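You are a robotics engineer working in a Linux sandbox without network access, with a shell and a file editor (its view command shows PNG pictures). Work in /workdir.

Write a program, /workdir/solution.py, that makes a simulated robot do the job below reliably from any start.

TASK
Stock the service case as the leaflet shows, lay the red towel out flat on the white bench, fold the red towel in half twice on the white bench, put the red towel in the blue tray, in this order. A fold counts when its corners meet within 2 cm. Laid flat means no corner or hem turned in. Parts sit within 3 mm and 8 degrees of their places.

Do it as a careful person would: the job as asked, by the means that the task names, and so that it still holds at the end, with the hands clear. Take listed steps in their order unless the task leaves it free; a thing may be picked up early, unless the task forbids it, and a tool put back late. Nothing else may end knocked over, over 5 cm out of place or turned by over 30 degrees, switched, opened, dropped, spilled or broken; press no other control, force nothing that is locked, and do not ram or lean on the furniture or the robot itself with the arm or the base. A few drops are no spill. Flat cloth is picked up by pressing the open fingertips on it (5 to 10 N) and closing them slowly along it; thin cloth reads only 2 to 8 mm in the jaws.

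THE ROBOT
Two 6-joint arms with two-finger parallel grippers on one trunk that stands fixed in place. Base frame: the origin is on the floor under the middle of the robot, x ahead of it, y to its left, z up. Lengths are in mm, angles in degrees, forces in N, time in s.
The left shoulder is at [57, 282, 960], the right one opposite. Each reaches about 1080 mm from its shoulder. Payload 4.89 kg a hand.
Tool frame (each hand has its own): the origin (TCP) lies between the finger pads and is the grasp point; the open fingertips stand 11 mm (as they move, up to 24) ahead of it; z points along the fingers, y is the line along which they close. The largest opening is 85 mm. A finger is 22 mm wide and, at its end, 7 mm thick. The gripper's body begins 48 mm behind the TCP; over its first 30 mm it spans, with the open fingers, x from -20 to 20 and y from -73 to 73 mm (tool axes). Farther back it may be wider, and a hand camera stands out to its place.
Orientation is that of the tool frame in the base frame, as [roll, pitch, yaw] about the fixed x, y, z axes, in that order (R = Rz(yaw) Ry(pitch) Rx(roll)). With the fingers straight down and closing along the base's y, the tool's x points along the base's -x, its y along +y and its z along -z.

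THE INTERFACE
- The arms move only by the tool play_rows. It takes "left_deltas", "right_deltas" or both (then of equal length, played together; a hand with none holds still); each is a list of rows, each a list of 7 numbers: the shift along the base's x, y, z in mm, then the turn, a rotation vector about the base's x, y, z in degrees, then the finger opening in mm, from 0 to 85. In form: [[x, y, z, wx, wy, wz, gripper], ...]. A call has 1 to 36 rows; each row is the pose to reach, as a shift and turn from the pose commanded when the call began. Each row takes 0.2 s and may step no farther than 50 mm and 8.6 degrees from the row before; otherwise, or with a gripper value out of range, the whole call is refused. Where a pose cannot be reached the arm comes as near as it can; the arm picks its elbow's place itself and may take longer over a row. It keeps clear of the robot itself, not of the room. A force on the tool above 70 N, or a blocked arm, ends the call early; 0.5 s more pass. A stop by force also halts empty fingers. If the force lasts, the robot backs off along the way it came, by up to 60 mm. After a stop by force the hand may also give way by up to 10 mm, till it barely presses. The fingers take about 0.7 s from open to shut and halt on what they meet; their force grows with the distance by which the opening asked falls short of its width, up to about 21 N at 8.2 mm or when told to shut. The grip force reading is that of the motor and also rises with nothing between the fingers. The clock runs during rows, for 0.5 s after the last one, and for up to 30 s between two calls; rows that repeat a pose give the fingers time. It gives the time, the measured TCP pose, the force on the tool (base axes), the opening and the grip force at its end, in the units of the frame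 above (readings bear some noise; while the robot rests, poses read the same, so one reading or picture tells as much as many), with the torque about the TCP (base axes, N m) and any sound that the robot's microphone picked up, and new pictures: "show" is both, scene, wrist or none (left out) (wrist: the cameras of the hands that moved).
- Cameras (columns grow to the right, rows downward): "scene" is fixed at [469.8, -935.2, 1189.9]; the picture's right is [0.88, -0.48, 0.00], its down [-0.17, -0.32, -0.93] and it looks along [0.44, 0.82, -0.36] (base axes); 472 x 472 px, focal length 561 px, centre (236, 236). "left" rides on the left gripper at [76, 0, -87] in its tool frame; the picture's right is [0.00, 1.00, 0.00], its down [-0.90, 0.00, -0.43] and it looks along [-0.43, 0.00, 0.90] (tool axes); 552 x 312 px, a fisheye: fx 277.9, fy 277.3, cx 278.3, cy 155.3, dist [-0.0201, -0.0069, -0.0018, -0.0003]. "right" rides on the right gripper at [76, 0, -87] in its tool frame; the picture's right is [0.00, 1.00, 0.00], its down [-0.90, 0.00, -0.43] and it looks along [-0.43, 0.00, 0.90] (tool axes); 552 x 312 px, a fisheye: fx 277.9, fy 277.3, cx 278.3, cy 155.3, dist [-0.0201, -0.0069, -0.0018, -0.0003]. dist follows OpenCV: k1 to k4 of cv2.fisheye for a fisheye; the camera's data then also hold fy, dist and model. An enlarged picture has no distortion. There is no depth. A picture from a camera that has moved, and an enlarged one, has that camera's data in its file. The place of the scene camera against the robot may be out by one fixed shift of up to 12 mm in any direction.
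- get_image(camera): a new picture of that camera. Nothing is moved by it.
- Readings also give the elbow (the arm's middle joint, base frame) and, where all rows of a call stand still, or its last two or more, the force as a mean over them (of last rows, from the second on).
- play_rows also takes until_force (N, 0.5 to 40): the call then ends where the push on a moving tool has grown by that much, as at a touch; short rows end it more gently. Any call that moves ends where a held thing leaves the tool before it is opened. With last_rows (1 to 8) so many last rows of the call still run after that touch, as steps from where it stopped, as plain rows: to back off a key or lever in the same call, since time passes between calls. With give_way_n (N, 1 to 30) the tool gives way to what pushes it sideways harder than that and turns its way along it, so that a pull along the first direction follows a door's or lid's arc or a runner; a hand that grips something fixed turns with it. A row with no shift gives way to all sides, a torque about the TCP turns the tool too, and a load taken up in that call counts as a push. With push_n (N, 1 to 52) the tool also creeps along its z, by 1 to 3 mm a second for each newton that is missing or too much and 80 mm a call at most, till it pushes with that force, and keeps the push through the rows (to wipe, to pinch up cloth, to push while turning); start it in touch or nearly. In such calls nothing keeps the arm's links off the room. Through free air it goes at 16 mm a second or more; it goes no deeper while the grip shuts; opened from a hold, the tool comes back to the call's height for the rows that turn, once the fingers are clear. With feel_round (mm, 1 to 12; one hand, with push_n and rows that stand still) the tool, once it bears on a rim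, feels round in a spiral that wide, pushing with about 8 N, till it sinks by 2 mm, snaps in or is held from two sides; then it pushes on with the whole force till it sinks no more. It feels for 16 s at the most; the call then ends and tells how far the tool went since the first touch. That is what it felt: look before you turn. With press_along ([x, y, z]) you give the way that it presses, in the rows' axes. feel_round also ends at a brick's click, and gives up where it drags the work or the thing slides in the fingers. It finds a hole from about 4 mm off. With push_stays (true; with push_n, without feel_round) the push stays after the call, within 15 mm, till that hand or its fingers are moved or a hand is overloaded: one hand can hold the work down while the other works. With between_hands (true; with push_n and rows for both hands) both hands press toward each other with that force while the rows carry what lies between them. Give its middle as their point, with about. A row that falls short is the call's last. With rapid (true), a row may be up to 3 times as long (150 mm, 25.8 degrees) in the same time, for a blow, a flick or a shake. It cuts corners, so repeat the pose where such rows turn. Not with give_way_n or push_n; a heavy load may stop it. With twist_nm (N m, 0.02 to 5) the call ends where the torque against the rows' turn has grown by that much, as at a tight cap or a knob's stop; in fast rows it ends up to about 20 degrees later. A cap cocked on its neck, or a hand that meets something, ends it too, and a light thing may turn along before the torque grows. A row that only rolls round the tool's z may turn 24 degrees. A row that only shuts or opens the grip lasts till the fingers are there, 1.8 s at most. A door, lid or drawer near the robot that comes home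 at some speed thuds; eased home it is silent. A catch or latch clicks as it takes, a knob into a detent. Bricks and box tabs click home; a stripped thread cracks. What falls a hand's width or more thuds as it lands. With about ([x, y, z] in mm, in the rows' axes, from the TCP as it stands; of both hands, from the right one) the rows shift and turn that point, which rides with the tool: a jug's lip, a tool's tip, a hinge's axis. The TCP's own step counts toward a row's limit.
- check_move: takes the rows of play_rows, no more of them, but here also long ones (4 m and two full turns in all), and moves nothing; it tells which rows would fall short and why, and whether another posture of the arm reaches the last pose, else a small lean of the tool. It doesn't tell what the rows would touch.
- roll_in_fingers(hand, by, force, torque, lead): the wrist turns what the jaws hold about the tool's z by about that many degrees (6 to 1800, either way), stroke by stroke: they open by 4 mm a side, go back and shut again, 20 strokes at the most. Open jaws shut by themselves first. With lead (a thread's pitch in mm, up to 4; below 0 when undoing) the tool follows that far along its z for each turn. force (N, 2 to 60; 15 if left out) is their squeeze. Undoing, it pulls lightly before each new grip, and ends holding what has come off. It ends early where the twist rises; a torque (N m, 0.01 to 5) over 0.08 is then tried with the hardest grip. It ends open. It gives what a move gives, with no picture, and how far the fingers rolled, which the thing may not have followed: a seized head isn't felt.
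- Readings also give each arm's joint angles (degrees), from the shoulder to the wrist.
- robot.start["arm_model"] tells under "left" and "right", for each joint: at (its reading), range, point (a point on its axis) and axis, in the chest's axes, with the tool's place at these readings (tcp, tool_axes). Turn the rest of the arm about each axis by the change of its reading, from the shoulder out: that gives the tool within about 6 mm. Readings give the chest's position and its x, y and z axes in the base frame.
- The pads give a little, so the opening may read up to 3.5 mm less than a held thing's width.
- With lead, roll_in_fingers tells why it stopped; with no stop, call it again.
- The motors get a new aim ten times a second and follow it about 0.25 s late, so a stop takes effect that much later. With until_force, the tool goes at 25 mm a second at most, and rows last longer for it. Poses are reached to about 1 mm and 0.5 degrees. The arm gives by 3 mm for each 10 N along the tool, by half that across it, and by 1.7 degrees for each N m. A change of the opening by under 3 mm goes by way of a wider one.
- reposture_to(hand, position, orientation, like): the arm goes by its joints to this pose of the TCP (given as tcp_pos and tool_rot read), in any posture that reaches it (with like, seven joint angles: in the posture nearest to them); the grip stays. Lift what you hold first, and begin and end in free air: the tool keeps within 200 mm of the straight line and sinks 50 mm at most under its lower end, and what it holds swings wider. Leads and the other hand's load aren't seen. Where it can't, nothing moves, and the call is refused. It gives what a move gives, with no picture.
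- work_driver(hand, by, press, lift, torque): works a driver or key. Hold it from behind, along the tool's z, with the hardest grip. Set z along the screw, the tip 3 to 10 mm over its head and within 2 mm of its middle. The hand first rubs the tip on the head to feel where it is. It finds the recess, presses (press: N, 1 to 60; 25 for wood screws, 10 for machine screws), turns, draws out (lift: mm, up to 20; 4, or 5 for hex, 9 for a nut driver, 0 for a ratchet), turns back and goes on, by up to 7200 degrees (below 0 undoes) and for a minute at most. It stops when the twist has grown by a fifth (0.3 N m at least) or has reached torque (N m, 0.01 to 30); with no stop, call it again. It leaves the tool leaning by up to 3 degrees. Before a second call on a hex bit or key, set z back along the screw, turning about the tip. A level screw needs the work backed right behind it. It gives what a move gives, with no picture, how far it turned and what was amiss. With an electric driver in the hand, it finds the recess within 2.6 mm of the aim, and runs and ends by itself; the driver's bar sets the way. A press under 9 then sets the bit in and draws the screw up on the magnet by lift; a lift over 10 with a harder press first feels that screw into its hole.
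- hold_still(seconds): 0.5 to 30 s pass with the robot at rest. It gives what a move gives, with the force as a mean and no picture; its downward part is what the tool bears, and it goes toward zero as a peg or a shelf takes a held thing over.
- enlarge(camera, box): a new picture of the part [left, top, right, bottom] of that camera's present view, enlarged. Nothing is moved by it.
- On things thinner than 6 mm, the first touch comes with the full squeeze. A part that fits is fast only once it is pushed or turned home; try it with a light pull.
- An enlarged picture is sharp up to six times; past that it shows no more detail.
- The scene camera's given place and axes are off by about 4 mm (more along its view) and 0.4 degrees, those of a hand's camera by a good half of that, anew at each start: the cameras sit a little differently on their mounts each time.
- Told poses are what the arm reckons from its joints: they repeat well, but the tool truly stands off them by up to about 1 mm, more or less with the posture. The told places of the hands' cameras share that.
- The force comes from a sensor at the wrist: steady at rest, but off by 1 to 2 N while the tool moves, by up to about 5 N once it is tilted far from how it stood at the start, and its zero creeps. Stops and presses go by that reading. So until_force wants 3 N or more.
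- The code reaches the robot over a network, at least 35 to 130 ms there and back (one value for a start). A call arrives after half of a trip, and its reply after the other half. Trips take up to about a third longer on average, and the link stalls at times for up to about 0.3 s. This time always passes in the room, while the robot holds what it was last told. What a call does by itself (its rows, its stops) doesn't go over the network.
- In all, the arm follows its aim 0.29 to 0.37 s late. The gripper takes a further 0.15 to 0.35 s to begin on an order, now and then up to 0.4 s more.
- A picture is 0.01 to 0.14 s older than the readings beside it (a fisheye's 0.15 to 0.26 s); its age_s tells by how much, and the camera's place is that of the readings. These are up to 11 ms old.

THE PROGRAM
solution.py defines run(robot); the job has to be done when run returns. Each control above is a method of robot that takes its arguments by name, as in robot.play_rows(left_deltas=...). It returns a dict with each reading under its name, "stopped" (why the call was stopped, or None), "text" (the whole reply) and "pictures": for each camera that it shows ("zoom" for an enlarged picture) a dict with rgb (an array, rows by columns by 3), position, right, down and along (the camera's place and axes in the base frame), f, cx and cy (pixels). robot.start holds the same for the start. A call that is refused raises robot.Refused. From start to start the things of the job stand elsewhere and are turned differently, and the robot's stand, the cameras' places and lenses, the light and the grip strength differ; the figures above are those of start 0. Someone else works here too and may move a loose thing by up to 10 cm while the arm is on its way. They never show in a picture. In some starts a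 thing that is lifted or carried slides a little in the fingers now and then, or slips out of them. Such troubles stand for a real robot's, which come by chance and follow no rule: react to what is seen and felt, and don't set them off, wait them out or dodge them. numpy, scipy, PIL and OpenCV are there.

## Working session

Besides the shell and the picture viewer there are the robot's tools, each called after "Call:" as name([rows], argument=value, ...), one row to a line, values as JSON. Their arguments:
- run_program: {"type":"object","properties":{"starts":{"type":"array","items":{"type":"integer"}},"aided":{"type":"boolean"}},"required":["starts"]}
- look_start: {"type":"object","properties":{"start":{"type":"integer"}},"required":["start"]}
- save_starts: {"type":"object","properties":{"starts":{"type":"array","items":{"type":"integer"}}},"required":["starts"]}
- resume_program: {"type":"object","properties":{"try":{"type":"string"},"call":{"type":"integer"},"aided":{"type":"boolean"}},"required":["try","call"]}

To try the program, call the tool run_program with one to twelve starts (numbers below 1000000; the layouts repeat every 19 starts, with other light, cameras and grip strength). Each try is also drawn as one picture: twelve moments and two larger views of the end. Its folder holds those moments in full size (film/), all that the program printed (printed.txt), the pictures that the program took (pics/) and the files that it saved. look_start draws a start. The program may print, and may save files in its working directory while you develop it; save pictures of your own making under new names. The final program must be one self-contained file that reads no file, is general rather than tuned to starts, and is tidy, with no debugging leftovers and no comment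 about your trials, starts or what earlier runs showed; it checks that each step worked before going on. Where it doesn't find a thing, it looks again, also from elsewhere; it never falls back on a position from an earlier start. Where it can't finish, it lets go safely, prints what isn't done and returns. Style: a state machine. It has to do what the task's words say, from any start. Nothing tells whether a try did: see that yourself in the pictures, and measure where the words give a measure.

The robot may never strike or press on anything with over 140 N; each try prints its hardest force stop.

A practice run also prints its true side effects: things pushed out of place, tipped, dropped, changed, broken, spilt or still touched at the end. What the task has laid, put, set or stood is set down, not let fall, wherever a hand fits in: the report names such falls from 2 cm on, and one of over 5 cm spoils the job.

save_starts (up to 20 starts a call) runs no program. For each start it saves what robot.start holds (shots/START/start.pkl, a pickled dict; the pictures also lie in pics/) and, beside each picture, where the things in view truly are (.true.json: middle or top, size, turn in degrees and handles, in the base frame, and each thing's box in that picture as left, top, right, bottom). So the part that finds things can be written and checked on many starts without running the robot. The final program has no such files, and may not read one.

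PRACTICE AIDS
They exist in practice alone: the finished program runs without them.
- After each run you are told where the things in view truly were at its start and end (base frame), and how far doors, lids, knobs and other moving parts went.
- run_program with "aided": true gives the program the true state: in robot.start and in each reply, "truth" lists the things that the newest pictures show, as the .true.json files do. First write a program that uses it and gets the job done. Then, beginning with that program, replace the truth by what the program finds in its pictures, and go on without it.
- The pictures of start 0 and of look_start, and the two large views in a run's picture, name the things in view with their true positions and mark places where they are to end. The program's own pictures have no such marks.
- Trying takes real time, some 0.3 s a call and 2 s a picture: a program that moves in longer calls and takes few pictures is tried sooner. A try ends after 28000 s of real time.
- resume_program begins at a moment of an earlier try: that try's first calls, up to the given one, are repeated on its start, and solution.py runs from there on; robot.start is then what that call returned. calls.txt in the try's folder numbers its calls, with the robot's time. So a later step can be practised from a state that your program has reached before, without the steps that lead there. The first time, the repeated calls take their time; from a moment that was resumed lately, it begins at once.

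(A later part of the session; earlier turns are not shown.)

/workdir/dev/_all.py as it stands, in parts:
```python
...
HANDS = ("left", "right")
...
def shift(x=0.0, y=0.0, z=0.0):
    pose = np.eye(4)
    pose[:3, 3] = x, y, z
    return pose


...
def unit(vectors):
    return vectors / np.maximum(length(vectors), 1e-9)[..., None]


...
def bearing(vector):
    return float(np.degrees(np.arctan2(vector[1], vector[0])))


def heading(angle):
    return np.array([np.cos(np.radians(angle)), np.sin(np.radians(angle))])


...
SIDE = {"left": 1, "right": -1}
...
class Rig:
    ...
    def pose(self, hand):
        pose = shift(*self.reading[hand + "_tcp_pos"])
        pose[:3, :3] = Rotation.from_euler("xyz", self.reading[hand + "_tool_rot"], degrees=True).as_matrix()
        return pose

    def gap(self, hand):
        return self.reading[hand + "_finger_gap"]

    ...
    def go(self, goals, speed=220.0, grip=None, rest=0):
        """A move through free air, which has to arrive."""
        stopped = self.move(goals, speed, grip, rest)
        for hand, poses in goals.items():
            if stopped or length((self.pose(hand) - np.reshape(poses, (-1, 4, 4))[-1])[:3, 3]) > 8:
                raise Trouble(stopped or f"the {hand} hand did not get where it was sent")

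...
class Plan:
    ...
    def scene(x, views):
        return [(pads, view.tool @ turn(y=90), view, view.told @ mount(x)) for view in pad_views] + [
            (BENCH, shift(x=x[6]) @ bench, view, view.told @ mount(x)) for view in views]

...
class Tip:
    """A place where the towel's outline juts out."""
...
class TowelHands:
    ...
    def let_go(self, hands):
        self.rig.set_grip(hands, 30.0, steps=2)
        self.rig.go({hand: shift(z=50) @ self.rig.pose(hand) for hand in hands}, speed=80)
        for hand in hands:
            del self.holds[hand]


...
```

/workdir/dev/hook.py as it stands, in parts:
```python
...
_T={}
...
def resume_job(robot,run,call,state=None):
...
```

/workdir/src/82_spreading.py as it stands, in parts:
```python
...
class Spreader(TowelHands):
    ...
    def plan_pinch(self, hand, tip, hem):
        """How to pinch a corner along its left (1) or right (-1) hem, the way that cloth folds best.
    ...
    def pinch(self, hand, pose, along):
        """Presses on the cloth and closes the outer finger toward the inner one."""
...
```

```bash
cd /workdir && cat dev/ps.sh dev/tl.sh dev/snaps.py dev/hook.py dev/towel_only.py dev/mk.sh; dev/ps.sh 038; ls runs | tail -8
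```

```text
#!/bin/sh
for d in /workdir/runs/$1*; do echo -n "${d##*start}: "; awk '/STATE take_far/{k="f"} /STATE take_next/{k="N"} /STATE spread/{k="a"} $3=="pinched"{printf "%s%s%s ",k,$(NF-1),$NF} $3=="pull"{p=$4} $3=="stretched"{printf "<%d> ",p-5} $3=="look"||$3=="flat"||$3=="folded"{printf "%s=%s ",$3,$5} $3=="TROUBLE"{printf "! "}' $d/log.txt | tr -d ')'; echo; done
#!/bin/sh
# towel log: run [first line count]
sed -n '/STATE make_room/,$p' /workdir/runs/$1*/log.txt | awk '$3=="pull"{p=$4":"$5; next} $3=="stretched"{print $0,p; next} {print}' | sed 's/array//g; s/[()'"'"']//g; s/  */ /g; s/\[ /[/g' | grep -v "near hem" | cut -c1-${4:-150} | tail -n +${2:-1} | head -${3:-30}
"""scene snaps by tag: runprefix tag scale cols max"""
from lib import *
ims=[]; sc=float(sys.argv[3]); c=int(sys.argv[4]); n=int(472*sc)
TAGS='look pinched hang stretched laid flat folded over down in end trouble caught'.split()
for d in sorted(glob.glob('runs/'+sys.argv[1]+'*'),key=lambda d:int(d.split('start')[1])):
    Z=sorted(glob.glob(d+'/pics/*zoom.png'),key=lambda f:int(f.split('/')[-1].split('_')[0])); P=[tuple(json.load(open(f[:-3]+'json'))['position']) for f in Z]
    S=min(P,key=lambda p:p[1]); Z=[f for f,p in zip(Z,P) if p==S]
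    L=[l.split() for l in open(d+'/log.txt') if l.split()[2] in TAGS and (" ('[[" in l or ' [] [' in l)]
    for w,f in [(w,f) for w,f in zip(L,Z[len(Z)-len(L):]) if w[2] in sys.argv[2].split(',')][:int(sys.argv[5])]:
        im=np.array(Image.open(f).convert('RGB')); im=cv2.resize(np.uint8(255*(im/255)**.8),(n,n),interpolation=cv2.INTER_AREA); cv2.putText(im,d.split('start')[1]+':'+w[1]+w[2][:4],(3,14),0,.45,(255,255,0)); ims.append(im)
c=min(c,len(ims)); ims+=[0*ims[0]]*(-len(ims)%c)
Image.fromarray(np.vstack([np.hstack(ims[i:i+c]) for i in range(0,len(ims),c)])).save('v/m.png')

# ---- development only: log every view
import pickle as _pk, json as _js
_LOG=open('views.jsonl','w'); _TAG=['']; _N=[0]
_look=Rig.look
def _logged(self,hand,box):
    v=_look(self,hand,box)
    import sys as _s
    f=_s._getframe(1); names=[]
    while f and len(names)<4:
        if not f.f_code.co_name.startswith(('<','look_at')): names.append(f.f_code.co_name)
        f=f.f_back
    v.n=_N[0]
    _LOG.write(_js.dumps(dict(n=_N[0],tag=_TAG[0],by=names,hand=hand,t=self.reading['time'],tool=v.tool.tolist(),gap=v.gap,mount=self.mount[hand].tolist(),err=self.mount_error[hand].tolist(),bal=list(self.balance[hand])))+'\n'); _LOG.flush(); _N[0]+=1
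    return v
Rig.look=_logged

_play=Rig.play
def _checked(self,tracks,**o):
    r=_play(self,tracks,**o)
    if not o and (r or any(length((self.pose(h)-t[-1][0])[:3,3])>8 for h,t in tracks.items())):
        print('SHORT',self.reading['time'],[l for l in self.reading['text'].split('\n') if len(l.split(':')[0])>20 and 'joints allow' not in l],r)
    return r
Rig.play=_checked

_RIG=[None]; _DBG=open('log.txt','w')
np.set_printoptions(precision=1,suppress=True,linewidth=200,legacy='1.25')
_init0=Rig.__init__
def _init1(self,robot): _init0(self,robot); _RIG[0]=self
Rig.__init__=_init1
def log(*a):
    print(_RIG[0].reading['time'] if _RIG[0] else 0,'v%d'%_N[0],*[round(float(x),2) if isinstance(x,(float,np.floating)) else x for x in a],file=_DBG,flush=True)
def snap(tag,box=(0,120,320,440)):
    r=_RIG[0].robot.enlarge(camera='scene',box=list(box))
    t=[t for t in r.get('truth',[]) if t['name']=='red towel']
    log(tag,t and (str(np.int_(t[0]['own_corners']).tolist()).replace(' ',''),t[0]['lies_open']),[_RIG[0].gap(h) for h in HANDS])

_T={}
class _Spy:
    def __init__(s,r): s._r=r; s.note(r.start)
    def note(s,rep):
        if isinstance(rep,dict):
            for t in rep.get('truth') or []: _T[t['name']]=t
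        return rep
    def __getattr__(s,n):
        f=getattr(s._r,n)
        return f if n in('start','Refused') else (lambda **k: s.note(f(**k)))
_init2=Rig.__init__
def _init3(self,robot): _init2(self,robot); self.robot=_Spy(robot)
Rig.__init__=_init3
def true_error(part,pose):
    t=_T.get(part.name)
    if not t: return ''
    return 'E%s tilt %.1f/%.1f yaw %.0f'%(placed(pose,(0,0,part.shape.height/2))-t['centre'],angle_between(pose[:3,2],UP),t.get('tilt',0),wrapped(bearing(pose[:3,0])-t['yaw'],180)*(part.period>0))
def report(): pass
def true_hold(part,tool):
    t=_T.get(part.name)
    return 'H%s'%placed(inverse(tool),t['centre']) if t else ''
def true_aim(part,pose,case,facing):
    t,c=_T.get(part.name),_T.get('service case')
    if not t or not c: return ''
    yaw=bearing(case[:3,0]); yaw+=wrapped(c['yaw']-yaw,90)
    seat=placed(shift(*c['centre'])@turn(z=yaw),part.seat)-placed(case,part.seat)
    mid=t['centre']-placed(pose,(0,0,part.shape.height/2))
    return '%.2f %.2f %.2f %.2f'%(*placed(inverse(facing),seat)[:2],*placed(inverse(facing),mid)[:2])
_C=[0]; _STATES={}
_sg=_Spy.__getattr__
def _counted(s,n):
    if n not in('start','Refused'): _C[0]+=1
    return _sg(s,n)
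_Spy.__getattr__=_counted
_note=_Spy.note
def _moved(s,rep):
    if isinstance(rep,dict) and _RIG[0] and min(_RIG[0].grip.values())>0:
        for t in rep.get('truth') or []:
            o=_T.get(t['name'])
            if o and 'centre' in t and 'centre' in o and abs(t['centre'][2]-o['centre'][2])<3 and length(np.subtract(t['centre'],o['centre']))>20 and 'towel' not in t['name']: log('MOVED',t['name'],o['centre'],t['centre'])
    return _note(s,rep)
_Spy.note=_moved
def note_state(job,state):
    log('STATE',state.__name__,'call',_C[0]); sc=job.scene
    _STATES[_C[0]]=_pk.dumps(dict(state=state.__name__,scene={k:getattr(sc,k) for k in 'bench case tray edge towel lane'.split()},parts=[(p.pose,p.seated) for p in (*sc.parts,sc.stand)],
        rig={k:getattr(job.rig,k) for k in 'mount mount_error balance grip'.split()},start={k:v for k,v in job.rig.robot.start.items() if k!='pictures'} if not _START else _START,
        lens={h:{k:(v if k!='rgb' else v.shape) for k,v in job.rig.lens[h].items()} for h in HANDS},home=job.tray.home,open_side=getattr(job.folder,'open_side',1),outline=job.outline and job.outline.__dict__))
    _pk.dump(_STATES,open('states.pkl','wb'))
_START={}
def resume_job(robot,run,call,state=None):
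    import glob
    S=_pk.loads(_pk.load(open(glob.glob('/workdir/runs/'+run+'*/states.pkl')[0],'rb'))[call]); now=dict(robot.start); _START.update(S['start']); _C[0]=call
    robot.start.update(S['start']); robot.start['pictures']={h:dict(l,rgb=np.full(l['rgb'],128,np.uint8)) for h,l in S['lens'].items()}
    job=Job(robot); job.rig.__dict__.update(S['rig']); job.rig.reading=now; sc=job.scene; sc.__dict__.update(S['scene']); job.tray.home=S['home']
    for p,(a,b) in zip((*sc.parts,sc.stand),S['parts']): p.pose,p.seated=a,b
    if sc.lane is not None: job.spreader,job.folder=Spreader(job.rig,sc),Folder(job.rig,sc); job.folder.open_side=S['open_side']
    if S['outline']: job.outline=Outline.__new__(Outline); job.outline.__dict__.update(S['outline'])
    return job,getattr(job,state or S['state'])
def _make(job):
    sc=job.scene; ymax=max(p.pose[1,3] for p in sc.parts if p.pose is not None); _mr=Job.make_room
    class L(Scene):
        lane=property(lambda s:s.__dict__['lane'],lambda s,v:s.__dict__.__setitem__('lane',max(v,ymax+235)))
    sc.__class__=L
    return job.make_room
def run(robot):
    job=Job(robot); job.survey(); state=_make(job)
    for n,v in LIMITS.items(): job.rules[getattr(job,n)]=(v,job.rules[getattr(job,n)][1])
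    job.rig.park=(lambda p:lambda h:None if h in job.scene.towel_holds else p(h))(job.rig.park)
    try: job.run(state)
    except Trouble as t: print(t)
#!/bin/sh
cd /workdir; cat src/*.py dev/hook.py "$@" > solution.py; python3 -c "import ast;ast.parse(open('solution.py').read())"
12: look=0.28 a[4.5,9.0] f[4.5,2.9] <306> f[3.2,2.9] <372> N[3.2,2.9] <205> look=0.93 flat=0.98 folded=0.51 folded=0.25 
14: look=0.29 a[3.6,8.4] f[3.6,2.8] <336> f[2.8,2.8] <371> N[2.8,2.8] <205> look=0.66 a[3.1,7.6] f[3.1,3.1] <275> f[2.8,3.1] <340> N[2.8,3.1] <263> look=0.53 a[7.6,2.8] f[3.1,2.8] <345> N[3.1,3.6] <212> look=0.75 a[2.5,7.3] 
15: look=0.29 a[4.0,8.8] f[3.6,2.8] <291> f[4.0,2.8] <362> N[3.2,2.4] <195> look=0.94 flat=0.99 folded=0.51 folded=0.26 
2: look=0.27 a[4.3,8.2] 
3: look=0.3 a[0.0,7.0] ! look=0.3 a[3.2,7.0] f[3.2,2.9] <339> N[2.6,2.9] <273> look=0.45 a[2.6,7.7] f[2.6,2.9] <365> N[2.6,2.9] <294> look=0.46 a[0.0,8.3] ! 
7: look=0.25 a[4.2,8.7] f[4.2,2.3] <253> f[4.6,1.9] <335> f[4.2,3.0] <324> f[3.0,3.0] <307> 
037_start3
037_start7
038_start12
038_start14
038_start15
038_start2
038_start3
038_start7
```

```bash
cd /workdir && dev/tl.sh 038_start14 1 60 190 | grep -v STATE; python3 dev/snaps.py 038_start14 stretched .6 4 8
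```

```text
73.6 v38 tray 0.68 [1066.4, 281.5], 71
73.6 v38 tray grasp 20 50 left 1 -1
89.1 v39 tray 0.64 [1098.9, 279.9], -90
94.4 v41 look [[713,345,741],[654,223,742],[705,237,770],[871,393,743]], 0.29 [8.4, 8.4]
109.5 v41 pinched [[712,345,741],[654,223,742],[705,237,770],[867,352,741]], 0.27 [3.6, 8.4]
116.7 v41 hang [[677,37,944],[662,-55,850],[698,-95,1019],[698,0,1173]], 0.11 [3.6, 8.4]
126.9 v42 free [[650, 155], 88, 0.75, [623, 184], 16, 0.17]
138.0 v42 pinched [[694,351,741],[684,179,741],[791,320,741],[739,423,871]], 0.25 [3.6, 2.8]
160.2 v42 stretched [[671,126,862],[727,-100,1066],[724,120,944],[724,266,1066]], 0.27 [3.6, 2.8] 341.26:1.25
171.4 v42 hang [[765,238,877],[751,280,1173],[801,282,945],[719,333,768]], 0.13 [29.7, 2.8]
181.4 v43 free [[694, 196], -101, 0.8]
192.2 v43 pinched [[670,-30,741],[674,-184,869],[689,-118,741],[718,164,741]], 0.44 [2.8, 2.8]
206.1 v43 stretched [[687,134,872],[728,-113,1063],[735,40,873],[722,284,1066]], 0.26 [2.8, 2.8] 376.42:0.6
221.9 v44 free [[846, 41], 173, 0.87, [824, 137], 189, 0.82]
233.5 v44 pinched [[793,163,741],[626,-120,759],[845,59,741],[647,292,741]], 0.51 [2.8, 2.8]
246.3 v44 stretched [[721,-33,1064],[667,-16,772],[701,85,841],[725,193,1065]], 0.13 [3.1, 2.8] 210:1.4
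265.0 v46 look [[947,-57,741],[596,-11,739],[671,81,742],[961,186,749]], 0.66 [8.1, 7.6]
280.0 v46 pinched [[958,-11,741],[608,-19,741],[674,78,742],[975,141,757]], 0.6 [3.1, 7.6]
286.2 v46 hang [[705,-28,1171],[665,-45,889],[666,32,903],[736,13,981]], 0.11 [3.1, 7.6]
296.4 v47 free [[698, 240], 106, 0.12, [621, 269], 15, 0.85]
307.9 v47 pinched [[744,397,869],[680,257,766],[683,306,742],[778,316,760]], 0.18 [3.1, 3.1]
330.4 v47 stretched [[728,223,1064],[756,-74,1072],[702,-99,873],[703,239,867]], 0.16 [3.1, 3.1] 280:4.4
342.1 v47 hang [[704,291,891],[757,256,1168],[728,239,980],[686,318,819]], 0.13 [30.5, 3.1]
352.1 v48 free [[646, 132], -63, 0.86]
363.5 v48 pinched [[704,-12,741],[686,-206,875],[642,-163,746],[686,121,741]], 0.27 [2.8, 3.1]
378.7 v48 stretched [[735,113,891],[755,-100,1069],[698,7,894],[724,271,1066]], 0.19 [2.8, 3.1] 345.16:1.25
395.4 v49 free [[812, 6], 170, 0.91, [846, 130], 188, 0.5]
406.4 v49 pinched [[830,119,766],[652,-135,741],[791,41,741],[641,274,741]], 0.49 [2.8, 3.1]
419.1 v49 stretched [[796,-4,1040],[710,-91,896],[723,-64,1067],[723,228,1066]], 0.29 [2.8, 3.1] 268.07:2.4
438.1 v51 look [[1024,-2,764],[722,-122,741],[950,-79,741],[943,238,741]], 0.53 [7.6, 7.3]
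451.8 v51 pinched [[1024,-3,764],[711,-79,741],[943,-91,741],[943,238,741]], 0.51 [7.6, 2.8]
458.8 v51 hang [[746,281,889],[725,300,1165],[733,342,978],[738,181,808]], 0.14 [7.6, 2.8]
468.2 v52 free [[732, 117], -113, 0.76]
479.1 v52 pinched [[704,24,765],[658,-125,867],[672,-24,748],[749,80,741]], 0.36 [3.1, 2.8]
501.9 v52 stretched [[641,93,907],[705,-74,1074],[737,108,988],[723,272,1067]], 0.31 [3.1, 3.1] 350.1:1.15
518.4 v53 free [[804, 79], 181, 0.49, [774, 129], 213, 0.09]
532.5 v53 pinched [[774,85,752],[638,-62,767],[741,65,762],[643,278,741]], 0.39 [3.1, 3.6]
542.9 v53 stretched [[700,213,834],[725,20,835],[731,-30,1090],[724,204,1066]], 0.1 [3.1, 3.9] 217.96:2.05
561.6 v55 look [[657,176,741],[717,-35,743],[979,-15,741],[948,229,741]], 0.75 [8.4, 7.3]
581.3 v55 pinched [[657,176,741],[721,-34,743],[994,10,767],[947,229,741]], 0.72 [2.5, 7.3]
```

View /workdir/v/m.png

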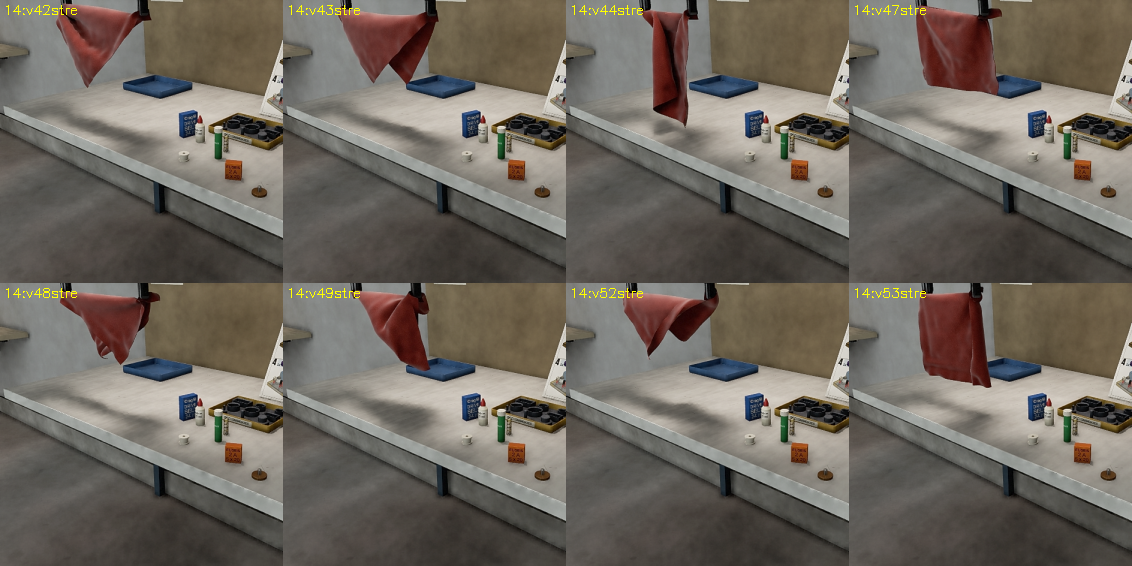

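```bash
cd /workdir && for s in 2 7; do dev/tl.sh 038_start$s 1 60 170 | grep -v "STATE\|tray"; echo; done; for s in 3 12 15; do grep -h "stretched" runs/038_start$s/log.txt | tr -d "()'" ; echo; done; python3 dev/snaps.py 038_start[27] stretched,hang .5 5 8
```

```text
89.4 v41 look [[712,249,742],[665,132,741],[698,138,771],[831,353,743]], 0.27 [8.2, 8.2]
107.4 v41 pinched [[711,250,741],[664,133,742],[714,169,778],[823,354,744]], 0.29 [4.3, 8.2]
115.4 v41 hang [[729,10,1086],[665,21,1117],[686,-114,1039],[706,-68,961]], 0.13 [4.0, 8.2]
125.5 v42 free [[670, 305], 56, 0.08, [735, 291], 28, 0.16]
135.7 v42 hang [[735,6,1083],[667,24,1118],[675,-113,1037],[696,-82,962]], 0.13 [4.0, 8.2]
145.6 v43 free [[691, 242], 73, 0.07, [733, 237], 38, 0.08]
155.4 v43 hang [[750,-42,1053],[709,27,1119],[624,-75,1028],[699,-21,932]], 0.13 [4.0, 8.2]
165.3 v44 free [[767, 205], 94, 0.51]
175.1 v44 hang [[735,20,1038],[643,-3,1117],[740,-106,1042],[720,14,928]], 0.13 [4.0, 8.2]
185.0 v45 free [[769, 248], 117, 0.42, [680, 289], 17, 0.47]
194.8 v45 hang [[753,-9,1040],[666,21,1116],[694,-118,1034],[714,-13,928]], 0.13 [4.0, 8.2]
204.8 v46 free [[753, 240], 105, 0.03, [707, 228], 80, 0.28]

92.5 v41 look [[727,271,741],[724,138,741],[754,185,769],[822,366,741]], 0.25 [8.0, 8.7]
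107.8 v41 pinched [[712,285,741],[725,182,741],[752,200,750],[822,366,741]], 0.23 [4.2, 8.7]
113.8 v41 hang [[690,-16,965],[686,-20,1176],[695,11,965],[632,34,862]], 0.15 [4.2, 8.7]
124.0 v42 free [[657, 232], 98, 0.88, [589, 282], 18, 0.42]
135.3 v42 pinched [[721,328,756],[726,405,875],[710,396,741],[661,253,741]], 0.25 [4.2, 2.3]
152.6 v42 stretched [[742,20,1013],[699,211,1071],[697,169,874],[700,-53,1057]], 0.26 [4.6, 2.3] 258.16:1.35
163.6 v42 hang [[707,250,1131],[770,297,816],[721,231,895],[726,284,1150]], 0.09 [30.4, 1.9]
173.9 v43 free [[697, 131], -124, 0.84, [639, 123], -43, 0.6]
185.0 v43 pinched [[693,-105,741],[708,91,741],[702,-47,741],[645,-168,851]], 0.3 [4.6, 1.9]
203.1 v43 stretched [[725,33,920],[723,287,1071],[723,193,945],[700,-59,1046]], 0.26 [4.2, 2.3] 340.71:1.05
214.5 v43 hang [[707,58,886],[710,5,1173],[747,-14,1041],[664,10,804]], 0.09 [4.2, 30.4]
225.6 v44 free [[701, 173], 112, 0.85, [612, 212], 27, 0.45]
236.6 v44 pinched [[760,294,741],[749,464,872],[808,504,756],[696,206,741]], 0.35 [4.2, 3.0]
255.2 v44 stretched [[744,-30,1018],[723,280,1068],[726,195,941],[701,-83,1060]], 0.32 [4.6, 3.4] 329.0:1.25
266.3 v44 hang [[772,262,1119],[695,261,831],[776,258,893],[712,291,1163]], 0.09 [30.4, 3.0]
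276.5 v45 free [[697, 80], 212, 0.31, [650, 106], -88, 0.17, [624, 101], -54, 0.26]
286.3 v45 hang [[744,245,1135],[743,267,837],[813,301,901],[722,276,1161]], 0.08 [8.4, 3.0]
295.9 v46 free [[688, 91], 208, 0.17, [663, 111], -105, 0.15, [609, 101], -43, 0.39]
306.9 v46 pinched [[681,-205,825],[658,53,741],[773,-9,741],[647,-172,864]], 0.3 [3.0, 3.0]
326.2 v46 stretched [[731,-13,1022],[719,238,1063],[751,152,871],[705,-65,1053]], 0.25 [3.0, 3.4] 312.16:2.35

169.8 v44 stretched [[675,136,854],[724,-80,1064],[720,101,899],[724,274,1009]], 0.26 [3.2, 2.9]
210.8 v45 stretched [[695,243,1067],[728,-37,1065],[754,209,1050],[701,256,830]], 0.16 [2.9, 2.9]
311.5 v49 stretched [[715,167,859],[722,-104,1030],[710,40,913],[722,295,1066]], 0.2 [2.6, 2.9]
352.2 v50 stretched [[726,256,1065],[727,-42,1026],[732,152,1027],[672,223,841]], 0.21 [2.6, 2.9]

154.1 v42 stretched [[731,16,1070],[700,183,1076],[709,122,906],[720,-125,1070]], 0.28 [4.8, 2.9]
203.6 v43 stretched [[686,27,874],[699,256,1068],[746,88,904],[722,-151,1065]], 0.26 [3.2, 2.9]
243.3 v44 stretched [[686,183,784],[707,154,1055],[724,-60,1064],[687,-84,774]], 0.12 [3.5, 2.9]

180.8 v43 stretched [[632,139,892],[700,251,1079],[704,195,896],[722,-42,1051]], 0.32 [4.0, 2.8]
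229.2 v44 stretched [[667,88,877],[719,317,1069],[728,161,890],[725,-67,1049]], 0.26 [3.2, 2.8]
269.6 v45 stretched [[705,260,783],[720,231,1069],[718,10,1072],[721,-7,788]], 0.16 [3.2, 2.4]
```

View /workdir/v/m.png

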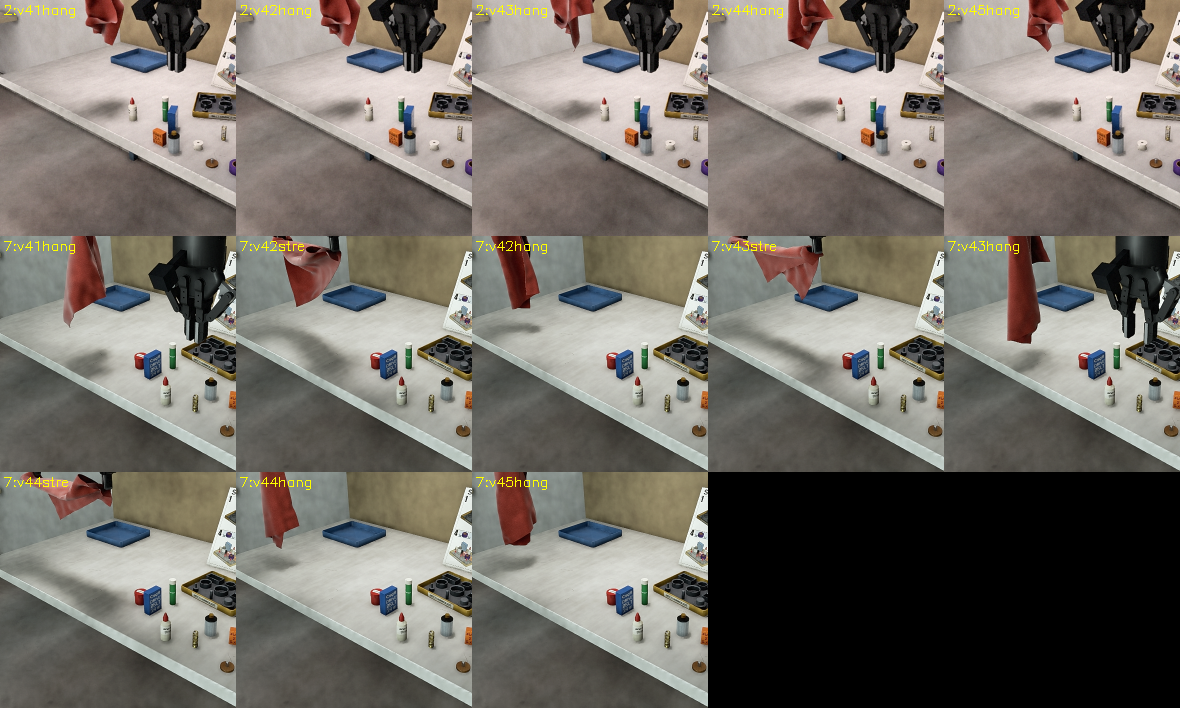

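```bash
cd /workdir && dev/ps.sh 036; dev/ps.sh 037; cat dev/t13.py; python3 dev/t13.py 038_start7 take_corner 1.2 5 9
```

```text
11: look=0.28 a[2.6,9.0] f[2.6,4.5] <373> N[2.6,2.9] <195> look=0.94 flat=1.0 
14: look=0.29 a[2.5,8.7] f[2.5,2.8] <304> f[3.1,2.8] <364> N[3.1,2.8] <269> look=0.99 flat=0.99 
2: look=0.27 a[3.6,8.2] f[3.3,3.3] <225> f[3.6,3.3] <283> f[3.3,3.3] <285> f[3.3,2.3] <329> N[3.3,2.3] <165> 
3: look=0.3 a[0.0,7.0] ! look=0.3 a[2.6,7.0] f[2.6,3.2] <343> N[2.6,3.2] <262> look=0.53 a[2.9,9.0] f[2.9,3.2] <354> N[9.3,3.2] <355> f[2.6,2.6] <309> f[2.6,1.9] <323> N[2.6,2.6] <225> 
7: look=0.25 a[4.2,8.4] f[4.2,2.3] <308> f[2.7,2.3] <225> f[2.7,4.2] <373> N[2.7,4.2] <155> f[2.7,2.3] <306> 
11: [2.6,9.0] [2.6,2.9] <366> 
12: [9.9,7.7] [2.9,3.2] <359> 
3: [0.0,7.7] [2.9,7.7] [2.9,3.2] <324> 
7: [4.2,7.2] [4.2,2.7] <292> 
"""top views of all looks by a caller: runprefix caller [cell cols maxper]"""
from lib import *
ims=[]; cell=float(sys.argv[3]) if len(sys.argv)>3 else 2.4
for d in sorted(glob.glob('runs/'+sys.argv[1]+'*'),key=lambda d:int(d.split('start')[1])):
    for v in loadrun(d,lambda m:sys.argv[2] in m['by'] and m['by'][0]=='look')[:int(sys.argv[5]) if len(sys.argv)>5 else 9]:
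        P=Plan((770,100),np.array([230,450]),742,4); c=P.cover([v],'red'); y=P.points[...,1][c>0].mean()
        P=Plan((770,y),np.array([200,250]),742,cell); im,sh=P.lay(v,v.rgb); im=np.ascontiguousarray(np.uint8(255*np.clip(im/255,0,1)**.7).transpose(1,0,2)[::-1,::-1]); cv2.putText(im,d.split('start')[1]+':'+str(v.n)+v.hand[0],(5,15),0,.5,(0,0,255)); ims.append(im)
c=int(sys.argv[4]) if len(sys.argv)>4 else 6; ims+=[0*ims[0]]*(-len(ims)%c)
Image.fromarray(np.vstack([np.hstack(ims[i:i+c]) for i in range(0,len(ims),c)])).save('v/m.png')
```

View /workdir/v/m.png

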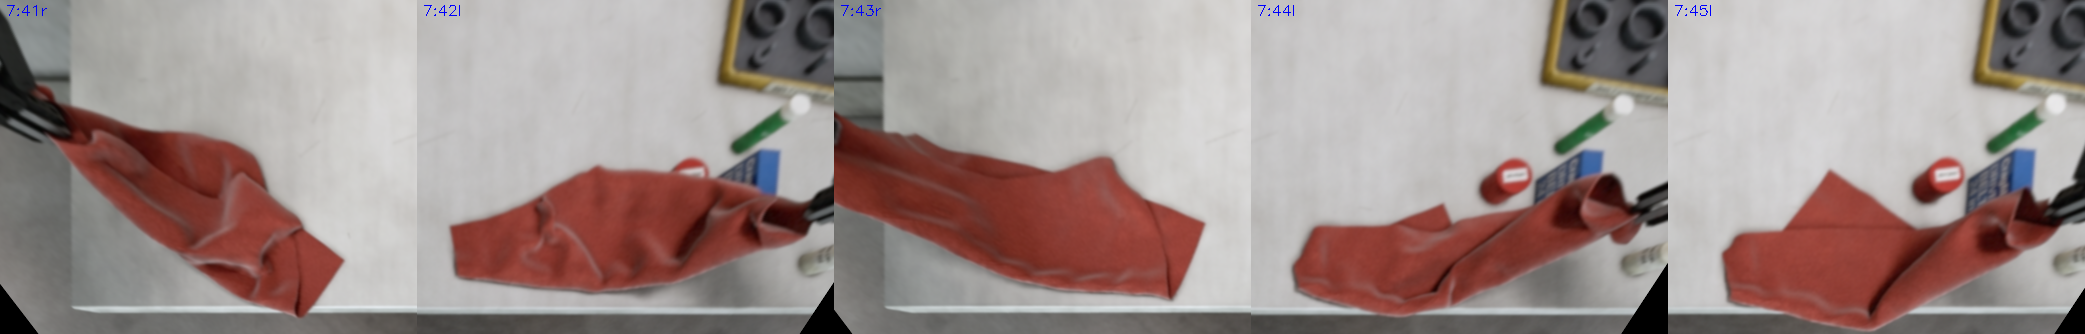

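```bash
cd /workdir && for f in e6 e6lib e7 e8; do echo "## $f"; cut -c1-220 dev/$f.py | head -40; done; cat dev/res.sh dev/resume.py; grep -n "STATE" runs/038_start15/log.txt | tail -8
```

```text
## e6
SG={'left':1,'right':-1}
def corners(x): return np.array(x.tw()['own_corners'])
def slide(x):
    g=x.rig; C=corners(x)[:,:2]; C=C[np.argsort(C[:,0])][:2]; r,l=C[np.argsort(C[:,1])]; N={'left':l,'right':r}
    P={h:tool_pose((N[h][0]+45,N[h][1]-SG[h]*35,743+fingertip(24))) for h in HANDS}
    g.move({h:[shift(z=90)@p,shift(z=20)@p] for h,p in P.items()},grip=24); g.move(P,speed=50)
    g.play({h:[(shift(x=(578-N[h][0])*u)@P[h],24) for u in [0]*6+list(np.linspace(0,1,8))+[1]] for h in HANDS},push_n=4)
    g.move({h:shift(z=60)@g.pose(h) for h in HANDS}); x.snap('slid')
def take(x,l,r,hands=HANDS,inset=16,splay=15,z=741,cam=SG):
    g=x.rig; B=shift(*((l+r)/2)[:2],z); N={'left':l,'right':r}
    K={h:shift(594-B[0,3],N[h][1]-B[1,3]-SG[h]*inset)@turn(z=-cam[h]*splay)@tool_pose((0,0,0),0,90)@turn(z=cam[h]*90)@shift(z=-24) for h in hands}
    B2=shift(600,0,z)@turn(y=30)@shift(-600,0,-z)@B
    def at(h,dx,dz,op):
        F=B2@K[h]@shift(z=24); return shift(dx,0,dz)@F@shift(0,np.sign(F[2,1])*op/2,-fingertip(op))
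    g.move({h:[at(h,-35,60,60),at(h,-35,-38,60)] for h in hands},grip=60)
    g.move({h:[at(h,0,-38,60),at(h,0,-2,60)] for h in hands},speed=50)
    g.play({h:[(at(h,0,-2,o),o) for o in [*np.linspace(50,0,6),0,0,0]] for h in hands}); g.look('left',[178,112,378,312])
    print([g.gap(h) for h in hands]); assert all(g.gap(h)>.3 for h in hands)
    return K,B
def go(x,K,way,speed=90,**o):
    def one(h,p,pitch,yaw):
        P=shift(p[0],p[1],741+p[2])@turn(z=yaw)@turn(y=pitch)@K[h]; arm=x.rig.arm[h]; t=placed(P,(0,0,24)); ax=np.append(heading(arm.azimuth(P)+90),0)
        for lean in range(0,50,2):
            Q=shift(*t)@turn(*(-lean*ax))@shift(*-t)@P
            if arm.slack(Q)>3: return Q
        raise Exception(('unreach',h,p,pitch,yaw))
    return x.rig.move({h:[one(h,*w) for w in way] for h in K},speed=speed,**o)
def letgo(x,hands,op=24):
    g=x.rig; g.set_grip(hands,op); g.move({h:[g.pose(h)@shift(z=-40),shift(z=100)@g.pose(h)@shift(z=-40)] for h in hands},speed=100)
def view(x,c,tag):
    x.rig.move({'right':tool_pose((600,-400,1000))}); o=x.outline(c); x.snap(tag); return o
def fold1(x):
    C=corners(x); i=np.argsort(C[:,0]); r,l=C[i[:2]][np.argsort(C[i[:2],1])]; K,B=take(x,l,r,splay=10,cam={'left':-1,'right':-1}); cy=B[1,3]; L=350; W=l[1]-r[1]; cx=578+W/2; y0=210
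    go(x,K,[((600,cy,60),35,0),((700,cy,200),70,0),((cx+60,cy,L+25),90,0),((cx,cy+40,L+25),90,-30),((cx,y0,L+25),90,-60),((cx,y0+45,L+15),90,-90)],rest=3); x.snap('turned')
    go(x,K,[((cx,y0-25,L-20),90,-90),((cx,y0-L/2-35,L/2-15),90,-90),((cx,y0-L/4,L/4+15),70,-90)],speed=70); x.snap('half')
    b=corners(x)[i[2:]]; b=b[np.argsort(b[:,0])]; m=b.mean(0); yaw=bearing(b[1]-b[0])-90
    go(x,K,[((m[0],m[1]-4,20),55,yaw)],speed=60); letgo(x,HANDS); return view(x,(730,140),'folded')
def fold2(x,o):
    n=o[o[:,0]<615]; l,r=np.array([578,n[:,1].max()]),np.array([578,n[:,1].min()]); K,B=take(x,l,r,z=742); cy=B[1,3]; L=300; i=np.argsort(corners(x)[:,0])[2:]
    go(x,K,[((600,cy,60),35,0),((700,cy,180),70,0),((760,cy,L+25),90,0),((570,cy,L+25),90,0),((570,cy,L-70),90,0)],rest=2); x.snap('hang')
## e6lib
SG={'left':1,'right':-1}
def corners(x): return np.array(x.tw()['own_corners'])
def slide(x):
    g=x.rig; C=corners(x)[:,:2]; C=C[np.argsort(C[:,0])][:2]; r,l=C[np.argsort(C[:,1])]; N={'left':l,'right':r}
    P={h:tool_pose((N[h][0]+45,N[h][1]-SG[h]*35,743+fingertip(24))) for h in HANDS}
    g.move({h:[shift(z=90)@p,shift(z=20)@p] for h,p in P.items()},grip=24); g.move(P,speed=50)
    g.play({h:[(shift(x=(578-N[h][0])*u)@P[h],24) for u in [0]*6+list(np.linspace(0,1,8))+[1]] for h in HANDS},push_n=4)
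    g.move({h:shift(z=60)@g.pose(h) for h in HANDS}); x.snap('slid')
def take(x,l,r,hands=HANDS,inset=16,splay=15,z=741,cam=SG):
    g=x.rig; B=shift(*((l+r)/2)[:2],z); N={'left':l,'right':r}
    K={h:shift(594-B[0,3],N[h][1]-B[1,3]-SG[h]*inset)@turn(z=-cam[h]*splay)@tool_pose((0,0,0),0,90)@turn(z=cam[h]*90)@shift(z=-24) for h in hands}
    B2=shift(600,0,z)@turn(y=30)@shift(-600,0,-z)@B
    def at(h,dx,dz,op):
        F=B2@K[h]@shift(z=24); return shift(dx,0,dz)@F@shift(0,np.sign(F[2,1])*op/2,-fingertip(op))
    g.move({h:[at(h,-35,60,60),at(h,-35,-38,60)] for h in hands},grip=60)
    g.move({h:[at(h,0,-38,60),at(h,0,-2,60)] for h in hands},speed=50)
    g.play({h:[(at(h,0,-2,o),o) for o in [*np.linspace(50,0,6),0,0,0]] for h in hands}); g.look('left',[178,112,378,312])
    print([g.gap(h) for h in hands]); assert all(g.gap(h)>.3 for h in hands)
    return K,B
def go(x,K,way,speed=90,**o):
    def one(h,p,pitch,yaw):
        P=shift(p[0],p[1],741+p[2])@turn(z=yaw)@turn(y=pitch)@K[h]; arm=x.rig.arm[h]; t=placed(P,(0,0,24)); ax=np.append(heading(arm.azimuth(P)+90),0)
        for lean in range(0,50,2):
            Q=shift(*t)@turn(*(-lean*ax))@shift(*-t)@P
            if arm.slack(Q)>3: return Q
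        raise Exception(('unreach',h,p,pitch,yaw))
    return x.rig.move({h:[one(h,*w) for w in way] for h in K},speed=speed,**o)
def letgo(x,hands,op=24):
    g=x.rig; g.set_grip(hands,op); g.move({h:[g.pose(h)@shift(z=-40),shift(z=100)@g.pose(h)@shift(z=-40)] for h in hands},speed=100)
def view(x,c,tag):
    x.rig.move({'right':tool_pose((600,-400,1000))}); o=x.outline(c); x.snap(tag); return o
def fold1(x):
    C=corners(x); i=np.argsort(C[:,0]); r,l=C[i[:2]][np.argsort(C[i[:2],1])]; K,B=take(x,l,r,splay=10,cam={'left':-1,'right':-1}); cy=B[1,3]; L=350; W=l[1]-r[1]; cx=578+W/2; y0=210
    go(x,K,[((600,cy,60),35,0),((700,cy,200),70,0),((cx+60,cy,L+25),90,0),((cx,cy+40,L+25),90,-30),((cx,y0,L+25),90,-60),((cx,y0+45,L+15),90,-90)],rest=3); x.snap('turned')
    go(x,K,[((cx,y0-25,L-20),90,-90),((cx,y0-L/2-35,L/2-15),90,-90),((cx,y0-L/4,L/4+15),70,-90)],speed=70); x.snap('half')
    b=corners(x)[i[2:]]; b=b[np.argsort(b[:,0])]; m=b.mean(0); yaw=bearing(b[1]-b[0])-90
    go(x,K,[((m[0],m[1]-4,20),55,yaw)],speed=60); letgo(x,HANDS); return view(x,(730,140),'folded')
def fold2(x,o):
    n=o[o[:,0]<615]; l,r=np.array([578,n[:,1].max()]),np.array([578,n[:,1].min()]); K,B=take(x,l,r,z=742); cy=B[1,3]; L=300; i=np.argsort(corners(x)[:,0])[2:]
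    go(x,K,[((600,cy,60),35,0),((700,cy,180),70,0),((760,cy,L+25),90,0),((570,cy,L+25),90,0),((570,cy,L-70),90,0)],rest=2); x.snap('hang')
## e7
def fold2(x,o):
    n=o[o[:,0]<615]; l,r=np.array([578,n[:,1].max()]),np.array([578,n[:,1].min()]); K,B=take(x,l,r,z=742); cy=B[1,3]; L=297; i=np.argsort(corners(x)[:,0])[2:]; x0=640
    go(x,K,[((600,cy,60),35,0),((700,cy,180),70,0),((760,cy,L+25),90,0),((x0-45,cy,L+15),90,0)],rest=3); x.snap('hang')
    go(x,K,[((x0+25,cy,L-20),90,0),((x0+L/2+35,cy,L/2-15),90,0),((x0+L/4,cy,L/4+15),60,0)],speed=70); x.snap('half')
    for h in HANDS: x.r.get_image(camera=h)
    b=corners(x)[i].mean(0)
    go(x,K,[((b[0]+4,b[1]-(l[1]-cy),20),50,0)],speed=60)
    for h in HANDS: x.r.get_image(camera=h)
    letgo(x,HANDS); return view(x,(700,140),'folded')
def slide2(x,o,push=4):
    g=x.rig; x0=o[:,0].min(); N={'left':(x0,o[:,1].max()),'right':(x0,o[:,1].min())}
    P={h:tool_pose((N[h][0]+50,N[h][1]-SG[h]*22,752),-SG[h]*90,12)@turn(z=180)@shift(z=-fingertip(24)) for h in HANDS}
    g.move({h:[shift(z=90)@p,shift(z=20)@p] for h,p in P.items()},grip=24); g.move(P,speed=50)
    g.play({h:[(shift(x=(578-N[h][0])*u)@P[h],24) for u in [0]*6+list(np.linspace(0,1,12))+[1]] for h in HANDS},push_n=push); print([g.force(h) for h in HANDS])
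    g.move({h:shift(z=60)@g.pose(h) for h in HANDS}); return view(x,(700,140),'slid')
def run(robot):
    x=X(robot); o=x.outline((730,140)); o=fold2(x,o); o=slide2(x,o)
    n=o[o[:,0]<615]; l,r=np.array([578,n[:,1].max()]),np.array([578,n[:,1].min()]); K,B=take(x,l,r,['left'],60,0,744); cy=B[1,3]
    go(x,K,[((600,cy,60),30,0),((700,cy,200),45,0)],rest=2); x.snap('lifted')
## e8
class S: pass
def show(o): log('outline',o.corners.ravel(),o.sides,o.area,[round(o.tip(i).blunt,1) for i in o.corner_indices],[round(o.tip(i).quality,2) for i in o.corner_indices],[round(o.dent(i),1) for i in range(4)]); snap('true');
_l=Towel.look
Towel.look=lambda s: show(_l(s))
def run(robot):
    rig=Rig(robot); s=S(); s.bench=shift(945,50,740); s.tray=shift(1107,302,740)@turn(z=-85); s.towel=np.array([700,160])
    t=Towel(rig,s); t.open_side=1; home=s.tray; t.move_tray(shift(885,150,740)@turn(z=90)); t.put_in_tray(t.look()); t.move_tray(home); rig.go({'left':tool_pose((900,300,1000),0,10)},grip=85,rest=2); rig.look_at('left',h
#!/bin/sh
# res.sh run call [state]
cd /workdir; echo "
def run(robot):
    job,state=resume_job(robot,'$1',$2,'$3' or None); job.run(state)" > /tmp/res.py; dev/mk.sh /tmp/res.py

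_MODEL={'left': {'at': [0.96, 18.25, 0.0, 91.82, 110.01, 90.0, 1.01], 'range': [[-170.0, 170.0], [-95.0, 112.0], [0.0, 0.0], [2.0, 164.0], [-66.0, 273.0], [-170.0, 170.0], [-175.0, 175.0]], 'point': [[60.0, 420.0, 0.0], [57.7, 282.0, 0.0], [57.7, 282.0, 0.0], [192.9, 410.8, 403.6], [561.1, 404.6, 269.2], [559.0, 277.6, 269.2], [658.9, 276.0, 169.1]], 'axis': [[0.0, 0.0, -1.0], [0.0167, 0.9999, 0.0], [0.0, 0.0, 0.0], [0.0167, 0.9999, 0.0], [-0.0167, -0.9999, 0.0], [0.9999, -0.0167, -0.001], [0.001, -0.0001, 1.0]], 'slides': [False, False, False, False, False, False, False], 'tcp': [658.7, 276.0, 27.0], 'tool_axes': [[-1.0, -0.0009, 0.001], [-0.0009, 1.0, 0.0001], [-0.001, 0.0001, -1.0]]}, 'right': {'at': [9.05, 20.06, 0.0, 79.81, 99.88, 89.98, 9.02], 'range': [[-170.0, 170.0], [-95.0, 112.0], [0.0, 0.0], [2.0, 164.0], [-66.0, 273.0], [-170.0, 170.0], [-175.0, 175.0]], 'point': [[60.0, -420.0, 0.0], [38.3, -283.7, 0.0], [38.3, -283.7, 0.0], [202.9, -390.2, 399.2], [584.3, -329.4, 332.1], [564.3, -204.0, 332.1], [663.1, -188.2, 232.1]], 'axis': [[0.0, 0.0, 1.0], [-0.1573, 0.9876, 0.0], [0.0, 0.0, 0.0], [-0.1573, 0.9876, 0.0], [0.1573, -0.9876, 0.0], [-0.9876, -0.1573, -0.0003], [0.0002, 0.0004, -1.0]], 'slides': [False, False, False, False, False, False, False], 'tcp': [663.1, -188.2, 90.0], 'tool_axes': [[-1.0, -0.0006, -0.0002], [-0.0006, 1.0, 0.0004], [0.0002, 0.0004, -1.0]]}}
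_init=Rig.__init__
def _resumed(self,robot):
    st=robot.start
    if len(st.get('pictures',{}))<3 or 'arm_model' not in st:
        st.update(robot.play_rows(left_deltas=[[0,0,0,0,0,0,85]],right_deltas=[[0,0,0,0,0,0,85]],show='both')); st['arm_model']=_MODEL
    _init(self,robot)
Rig.__init__=_resumed
27:128.9 v42 STATE take_far_corner call 75
43:180.8 v43 STATE take_far_corner call 101
56:229.2 v44 STATE take_next_corner call 126
65:269.6 v45 STATE open_towel call 145
66:284.9 v45 STATE spread_towel call 150
69:288.6 v47 STATE smooth_towel call 154
74:341.5 v51 STATE fold_once call 176
78:396.1 v57 STATE fold_again call 198
```

```bash
cd /workdir && grep "STATE open\|STATE take_next" runs/038_start14/log.txt; cat > dev/e9.py <<'E'
def run(robot):
    global PINCH_GAP,PINCH_ALONG,PINCH_ASIDE
    job,state=resume_job(robot,'038_start15',176); sp=job.spreader; rig=job.rig; job.scene.room=lambda *a:99
    for P in [(40,22,7),(34,20,8),(46,16,7),(28,16,9),(36,12,9)]:
        PINCH_GAP,PINCH_ALONG,PINCH_ASIDE=map(float,P); out=[]
        for hand in HANDS:
            for hem in (1,-1):
                rig.robot.get_image(camera='scene'); C=np.array(_T['red towel']['own_corners']); near=np.argsort(C[:,0])[:2]; i=near[np.argmax(SIDE[hand]*C[near,1])]
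                inward=bearing(unit(C[i-1,:2]-C[i,:2])+unit(C[(i+1)%4,:2]-C[i,:2]))
                p=sp.plan_pinch(hand,Tip(C[i,:2],inward,0,1),hem)
                if p is None: out.append('noplan'); continue
                try:
                    sp.pinch(*p); g=rig.gap(hand); a=rig.pose(hand)
                    rig.go({hand:shift(*(40*heading(inward)),110)@a},speed=120); g2=rig.gap(hand); rig.go({hand:shift(*(-15*heading(inward)))@a},speed=120)
                except Trouble as t: g=g2=rig.gap(hand)
                out.append((int(i),hem,int(C[i,2]),g,g2)); sp.let_go([hand])
        print(P,out)
E
dev/mk.sh dev/e9.py
```

```text
206.1 v43 STATE take_next_corner call 120
246.3 v44 STATE open_towel call 140
378.7 v48 STATE take_next_corner call 207
419.1 v49 STATE open_towel call 227
501.9 v52 STATE take_next_corner call 270
542.9 v53 STATE open_towel call 288
```

Call:
resume_program(try="038_start15", call=176, aided=true)

```text
start 15: the program ran to its end; ended at 743 s after 198 calls; force stops 0; side effects: none; picture: runs/039_start15/film.png
truly, at the start (base frame, mm): service case middle [936.0, -394.0, 756.0], turned -74.0 degrees; belt carton middle [713.0, -537.0, 775.0], turned -42.0 degrees; rod oil bottle middle [884.0, -598.0, 778.0], turned -21.0 degrees; swab tube middle [675.0, -182.0, 781.0], turned -125.0 degrees; spare feed motor middle [706.0, -409.0, 769.0], turned 94.0 degrees; grease pot middle [865.0, -114.0, 758.0], turned 122.0 degrees; fuse carton middle [774.0, -367.0, 760.0], turned 157.0 degrees; flanged idler middle [643.0, -251.0, 749.0], turned 111.0 degrees; idler spring middle [786.0, -463.0, 761.0], turned 88.0 degrees; small tape roll middle [782.0, -235.0, 749.0], turned 49.0 degrees; red towel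 middle [740.0, 305.0, 761.0], its own corners [[712.0, 347.0, 742.0], [677.0, 198.0, 742.0], [728.0, 224.0, 777.0], [815.0, 407.0, 741.0]], 29% lying open; white bench top [945.0, -50.0, 740.0], turned -90.0 degrees; blue tray top [1011.0, 193.0, 744.0], turned -83.0 degrees; spring stand middle [655.0, -475.0, 749.0], turned 0.0 degrees
truly, at the end (base frame, mm): service case middle [936.0, -394.0, 756.0], turned -74.0 degrees; belt carton middle [713.0, -537.0, 775.0], turned -42.0 degrees; rod oil bottle middle [884.0, -598.0, 778.0], turned -21.0 degrees; swab tube middle [675.0, -182.0, 781.0], turned -125.0 degrees; spare feed motor middle [706.0, -409.0, 769.0], turned 94.0 degrees; grease pot middle [865.0, -114.0, 758.0], turned 122.0 degrees; fuse carton middle [774.0, -367.0, 760.0], turned 157.0 degrees; flanged idler middle [643.0, -251.0, 749.0], turned 111.0 degrees; idler spring middle [786.0, -463.0, 761.0], turned 88.0 degrees; small tape roll middle [782.0, -235.0, 749.0], turned 49.0 degrees; red towel middle [720.0, 141.0, 739.0], its own corners [[594.0, 277.0, 685.0], [896.0, 272.0, 745.0], [854.0, -8.0, 743.0], [601.0, -4.0, 702.0]], 77% lying open; white bench top [945.0, -50.0, 740.0], turned -90.0 degrees; blue tray top [1101.0, 194.0, 744.0], turned -90.0 degrees
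(40, 22, 7) [(0, 1, 741, 2.4, 2.0), (0, -1, 741, 3.2, 3.2), (3, 1, 749, 2.0, 2.0), (3, -1, 742, 8.4, 8.4)]
SHORT 501.8 ['stopped in row 1 (right hand): the held thing left the tool; the commanded pose is now the measured one'] stopped in row 1 (right hand): the held thing left the tool; the commanded pose is now the measured one
(34, 20, 8) [(0, 1, 744, 2.4, 2.4), (0, -1, 741, 2.8, 2.8), (3, 1, 734, 2.4, 2.4), (3, -1, 718, 0.0, 0.0)]
(46, 16, 7) [(0, 1, 738, 2.4, 2.4), (0, -1, 741, 8.0, 8.0), (3, 1, 727, 0.0, 0.0), (3, -1, 719, 1.2, 1.2)]
(28, 16, 9) [(0, 1, 743, 2.4, 2.4), (0, -1, 731, 0.4, 0.4), (3, 1, 703, 0.0, 0.0), (3, -1, 701, 2.0, 2.0)]
SHORT 739.8 ['stopped in row 1 (right hand): the held thing left the tool; the commanded pose is now the measured one'] stopped in row 1 (right hand): the held thing left the tool; the commanded pose is now the measured one
(36, 12, 9) [(0, 1, 713, 0.8, 0.8), (0, -1, 714, 1.6, 1.6), (3, 1, 742, 2.0, 2.0), (3, -1, 727, 0.0, 0.0)]
```

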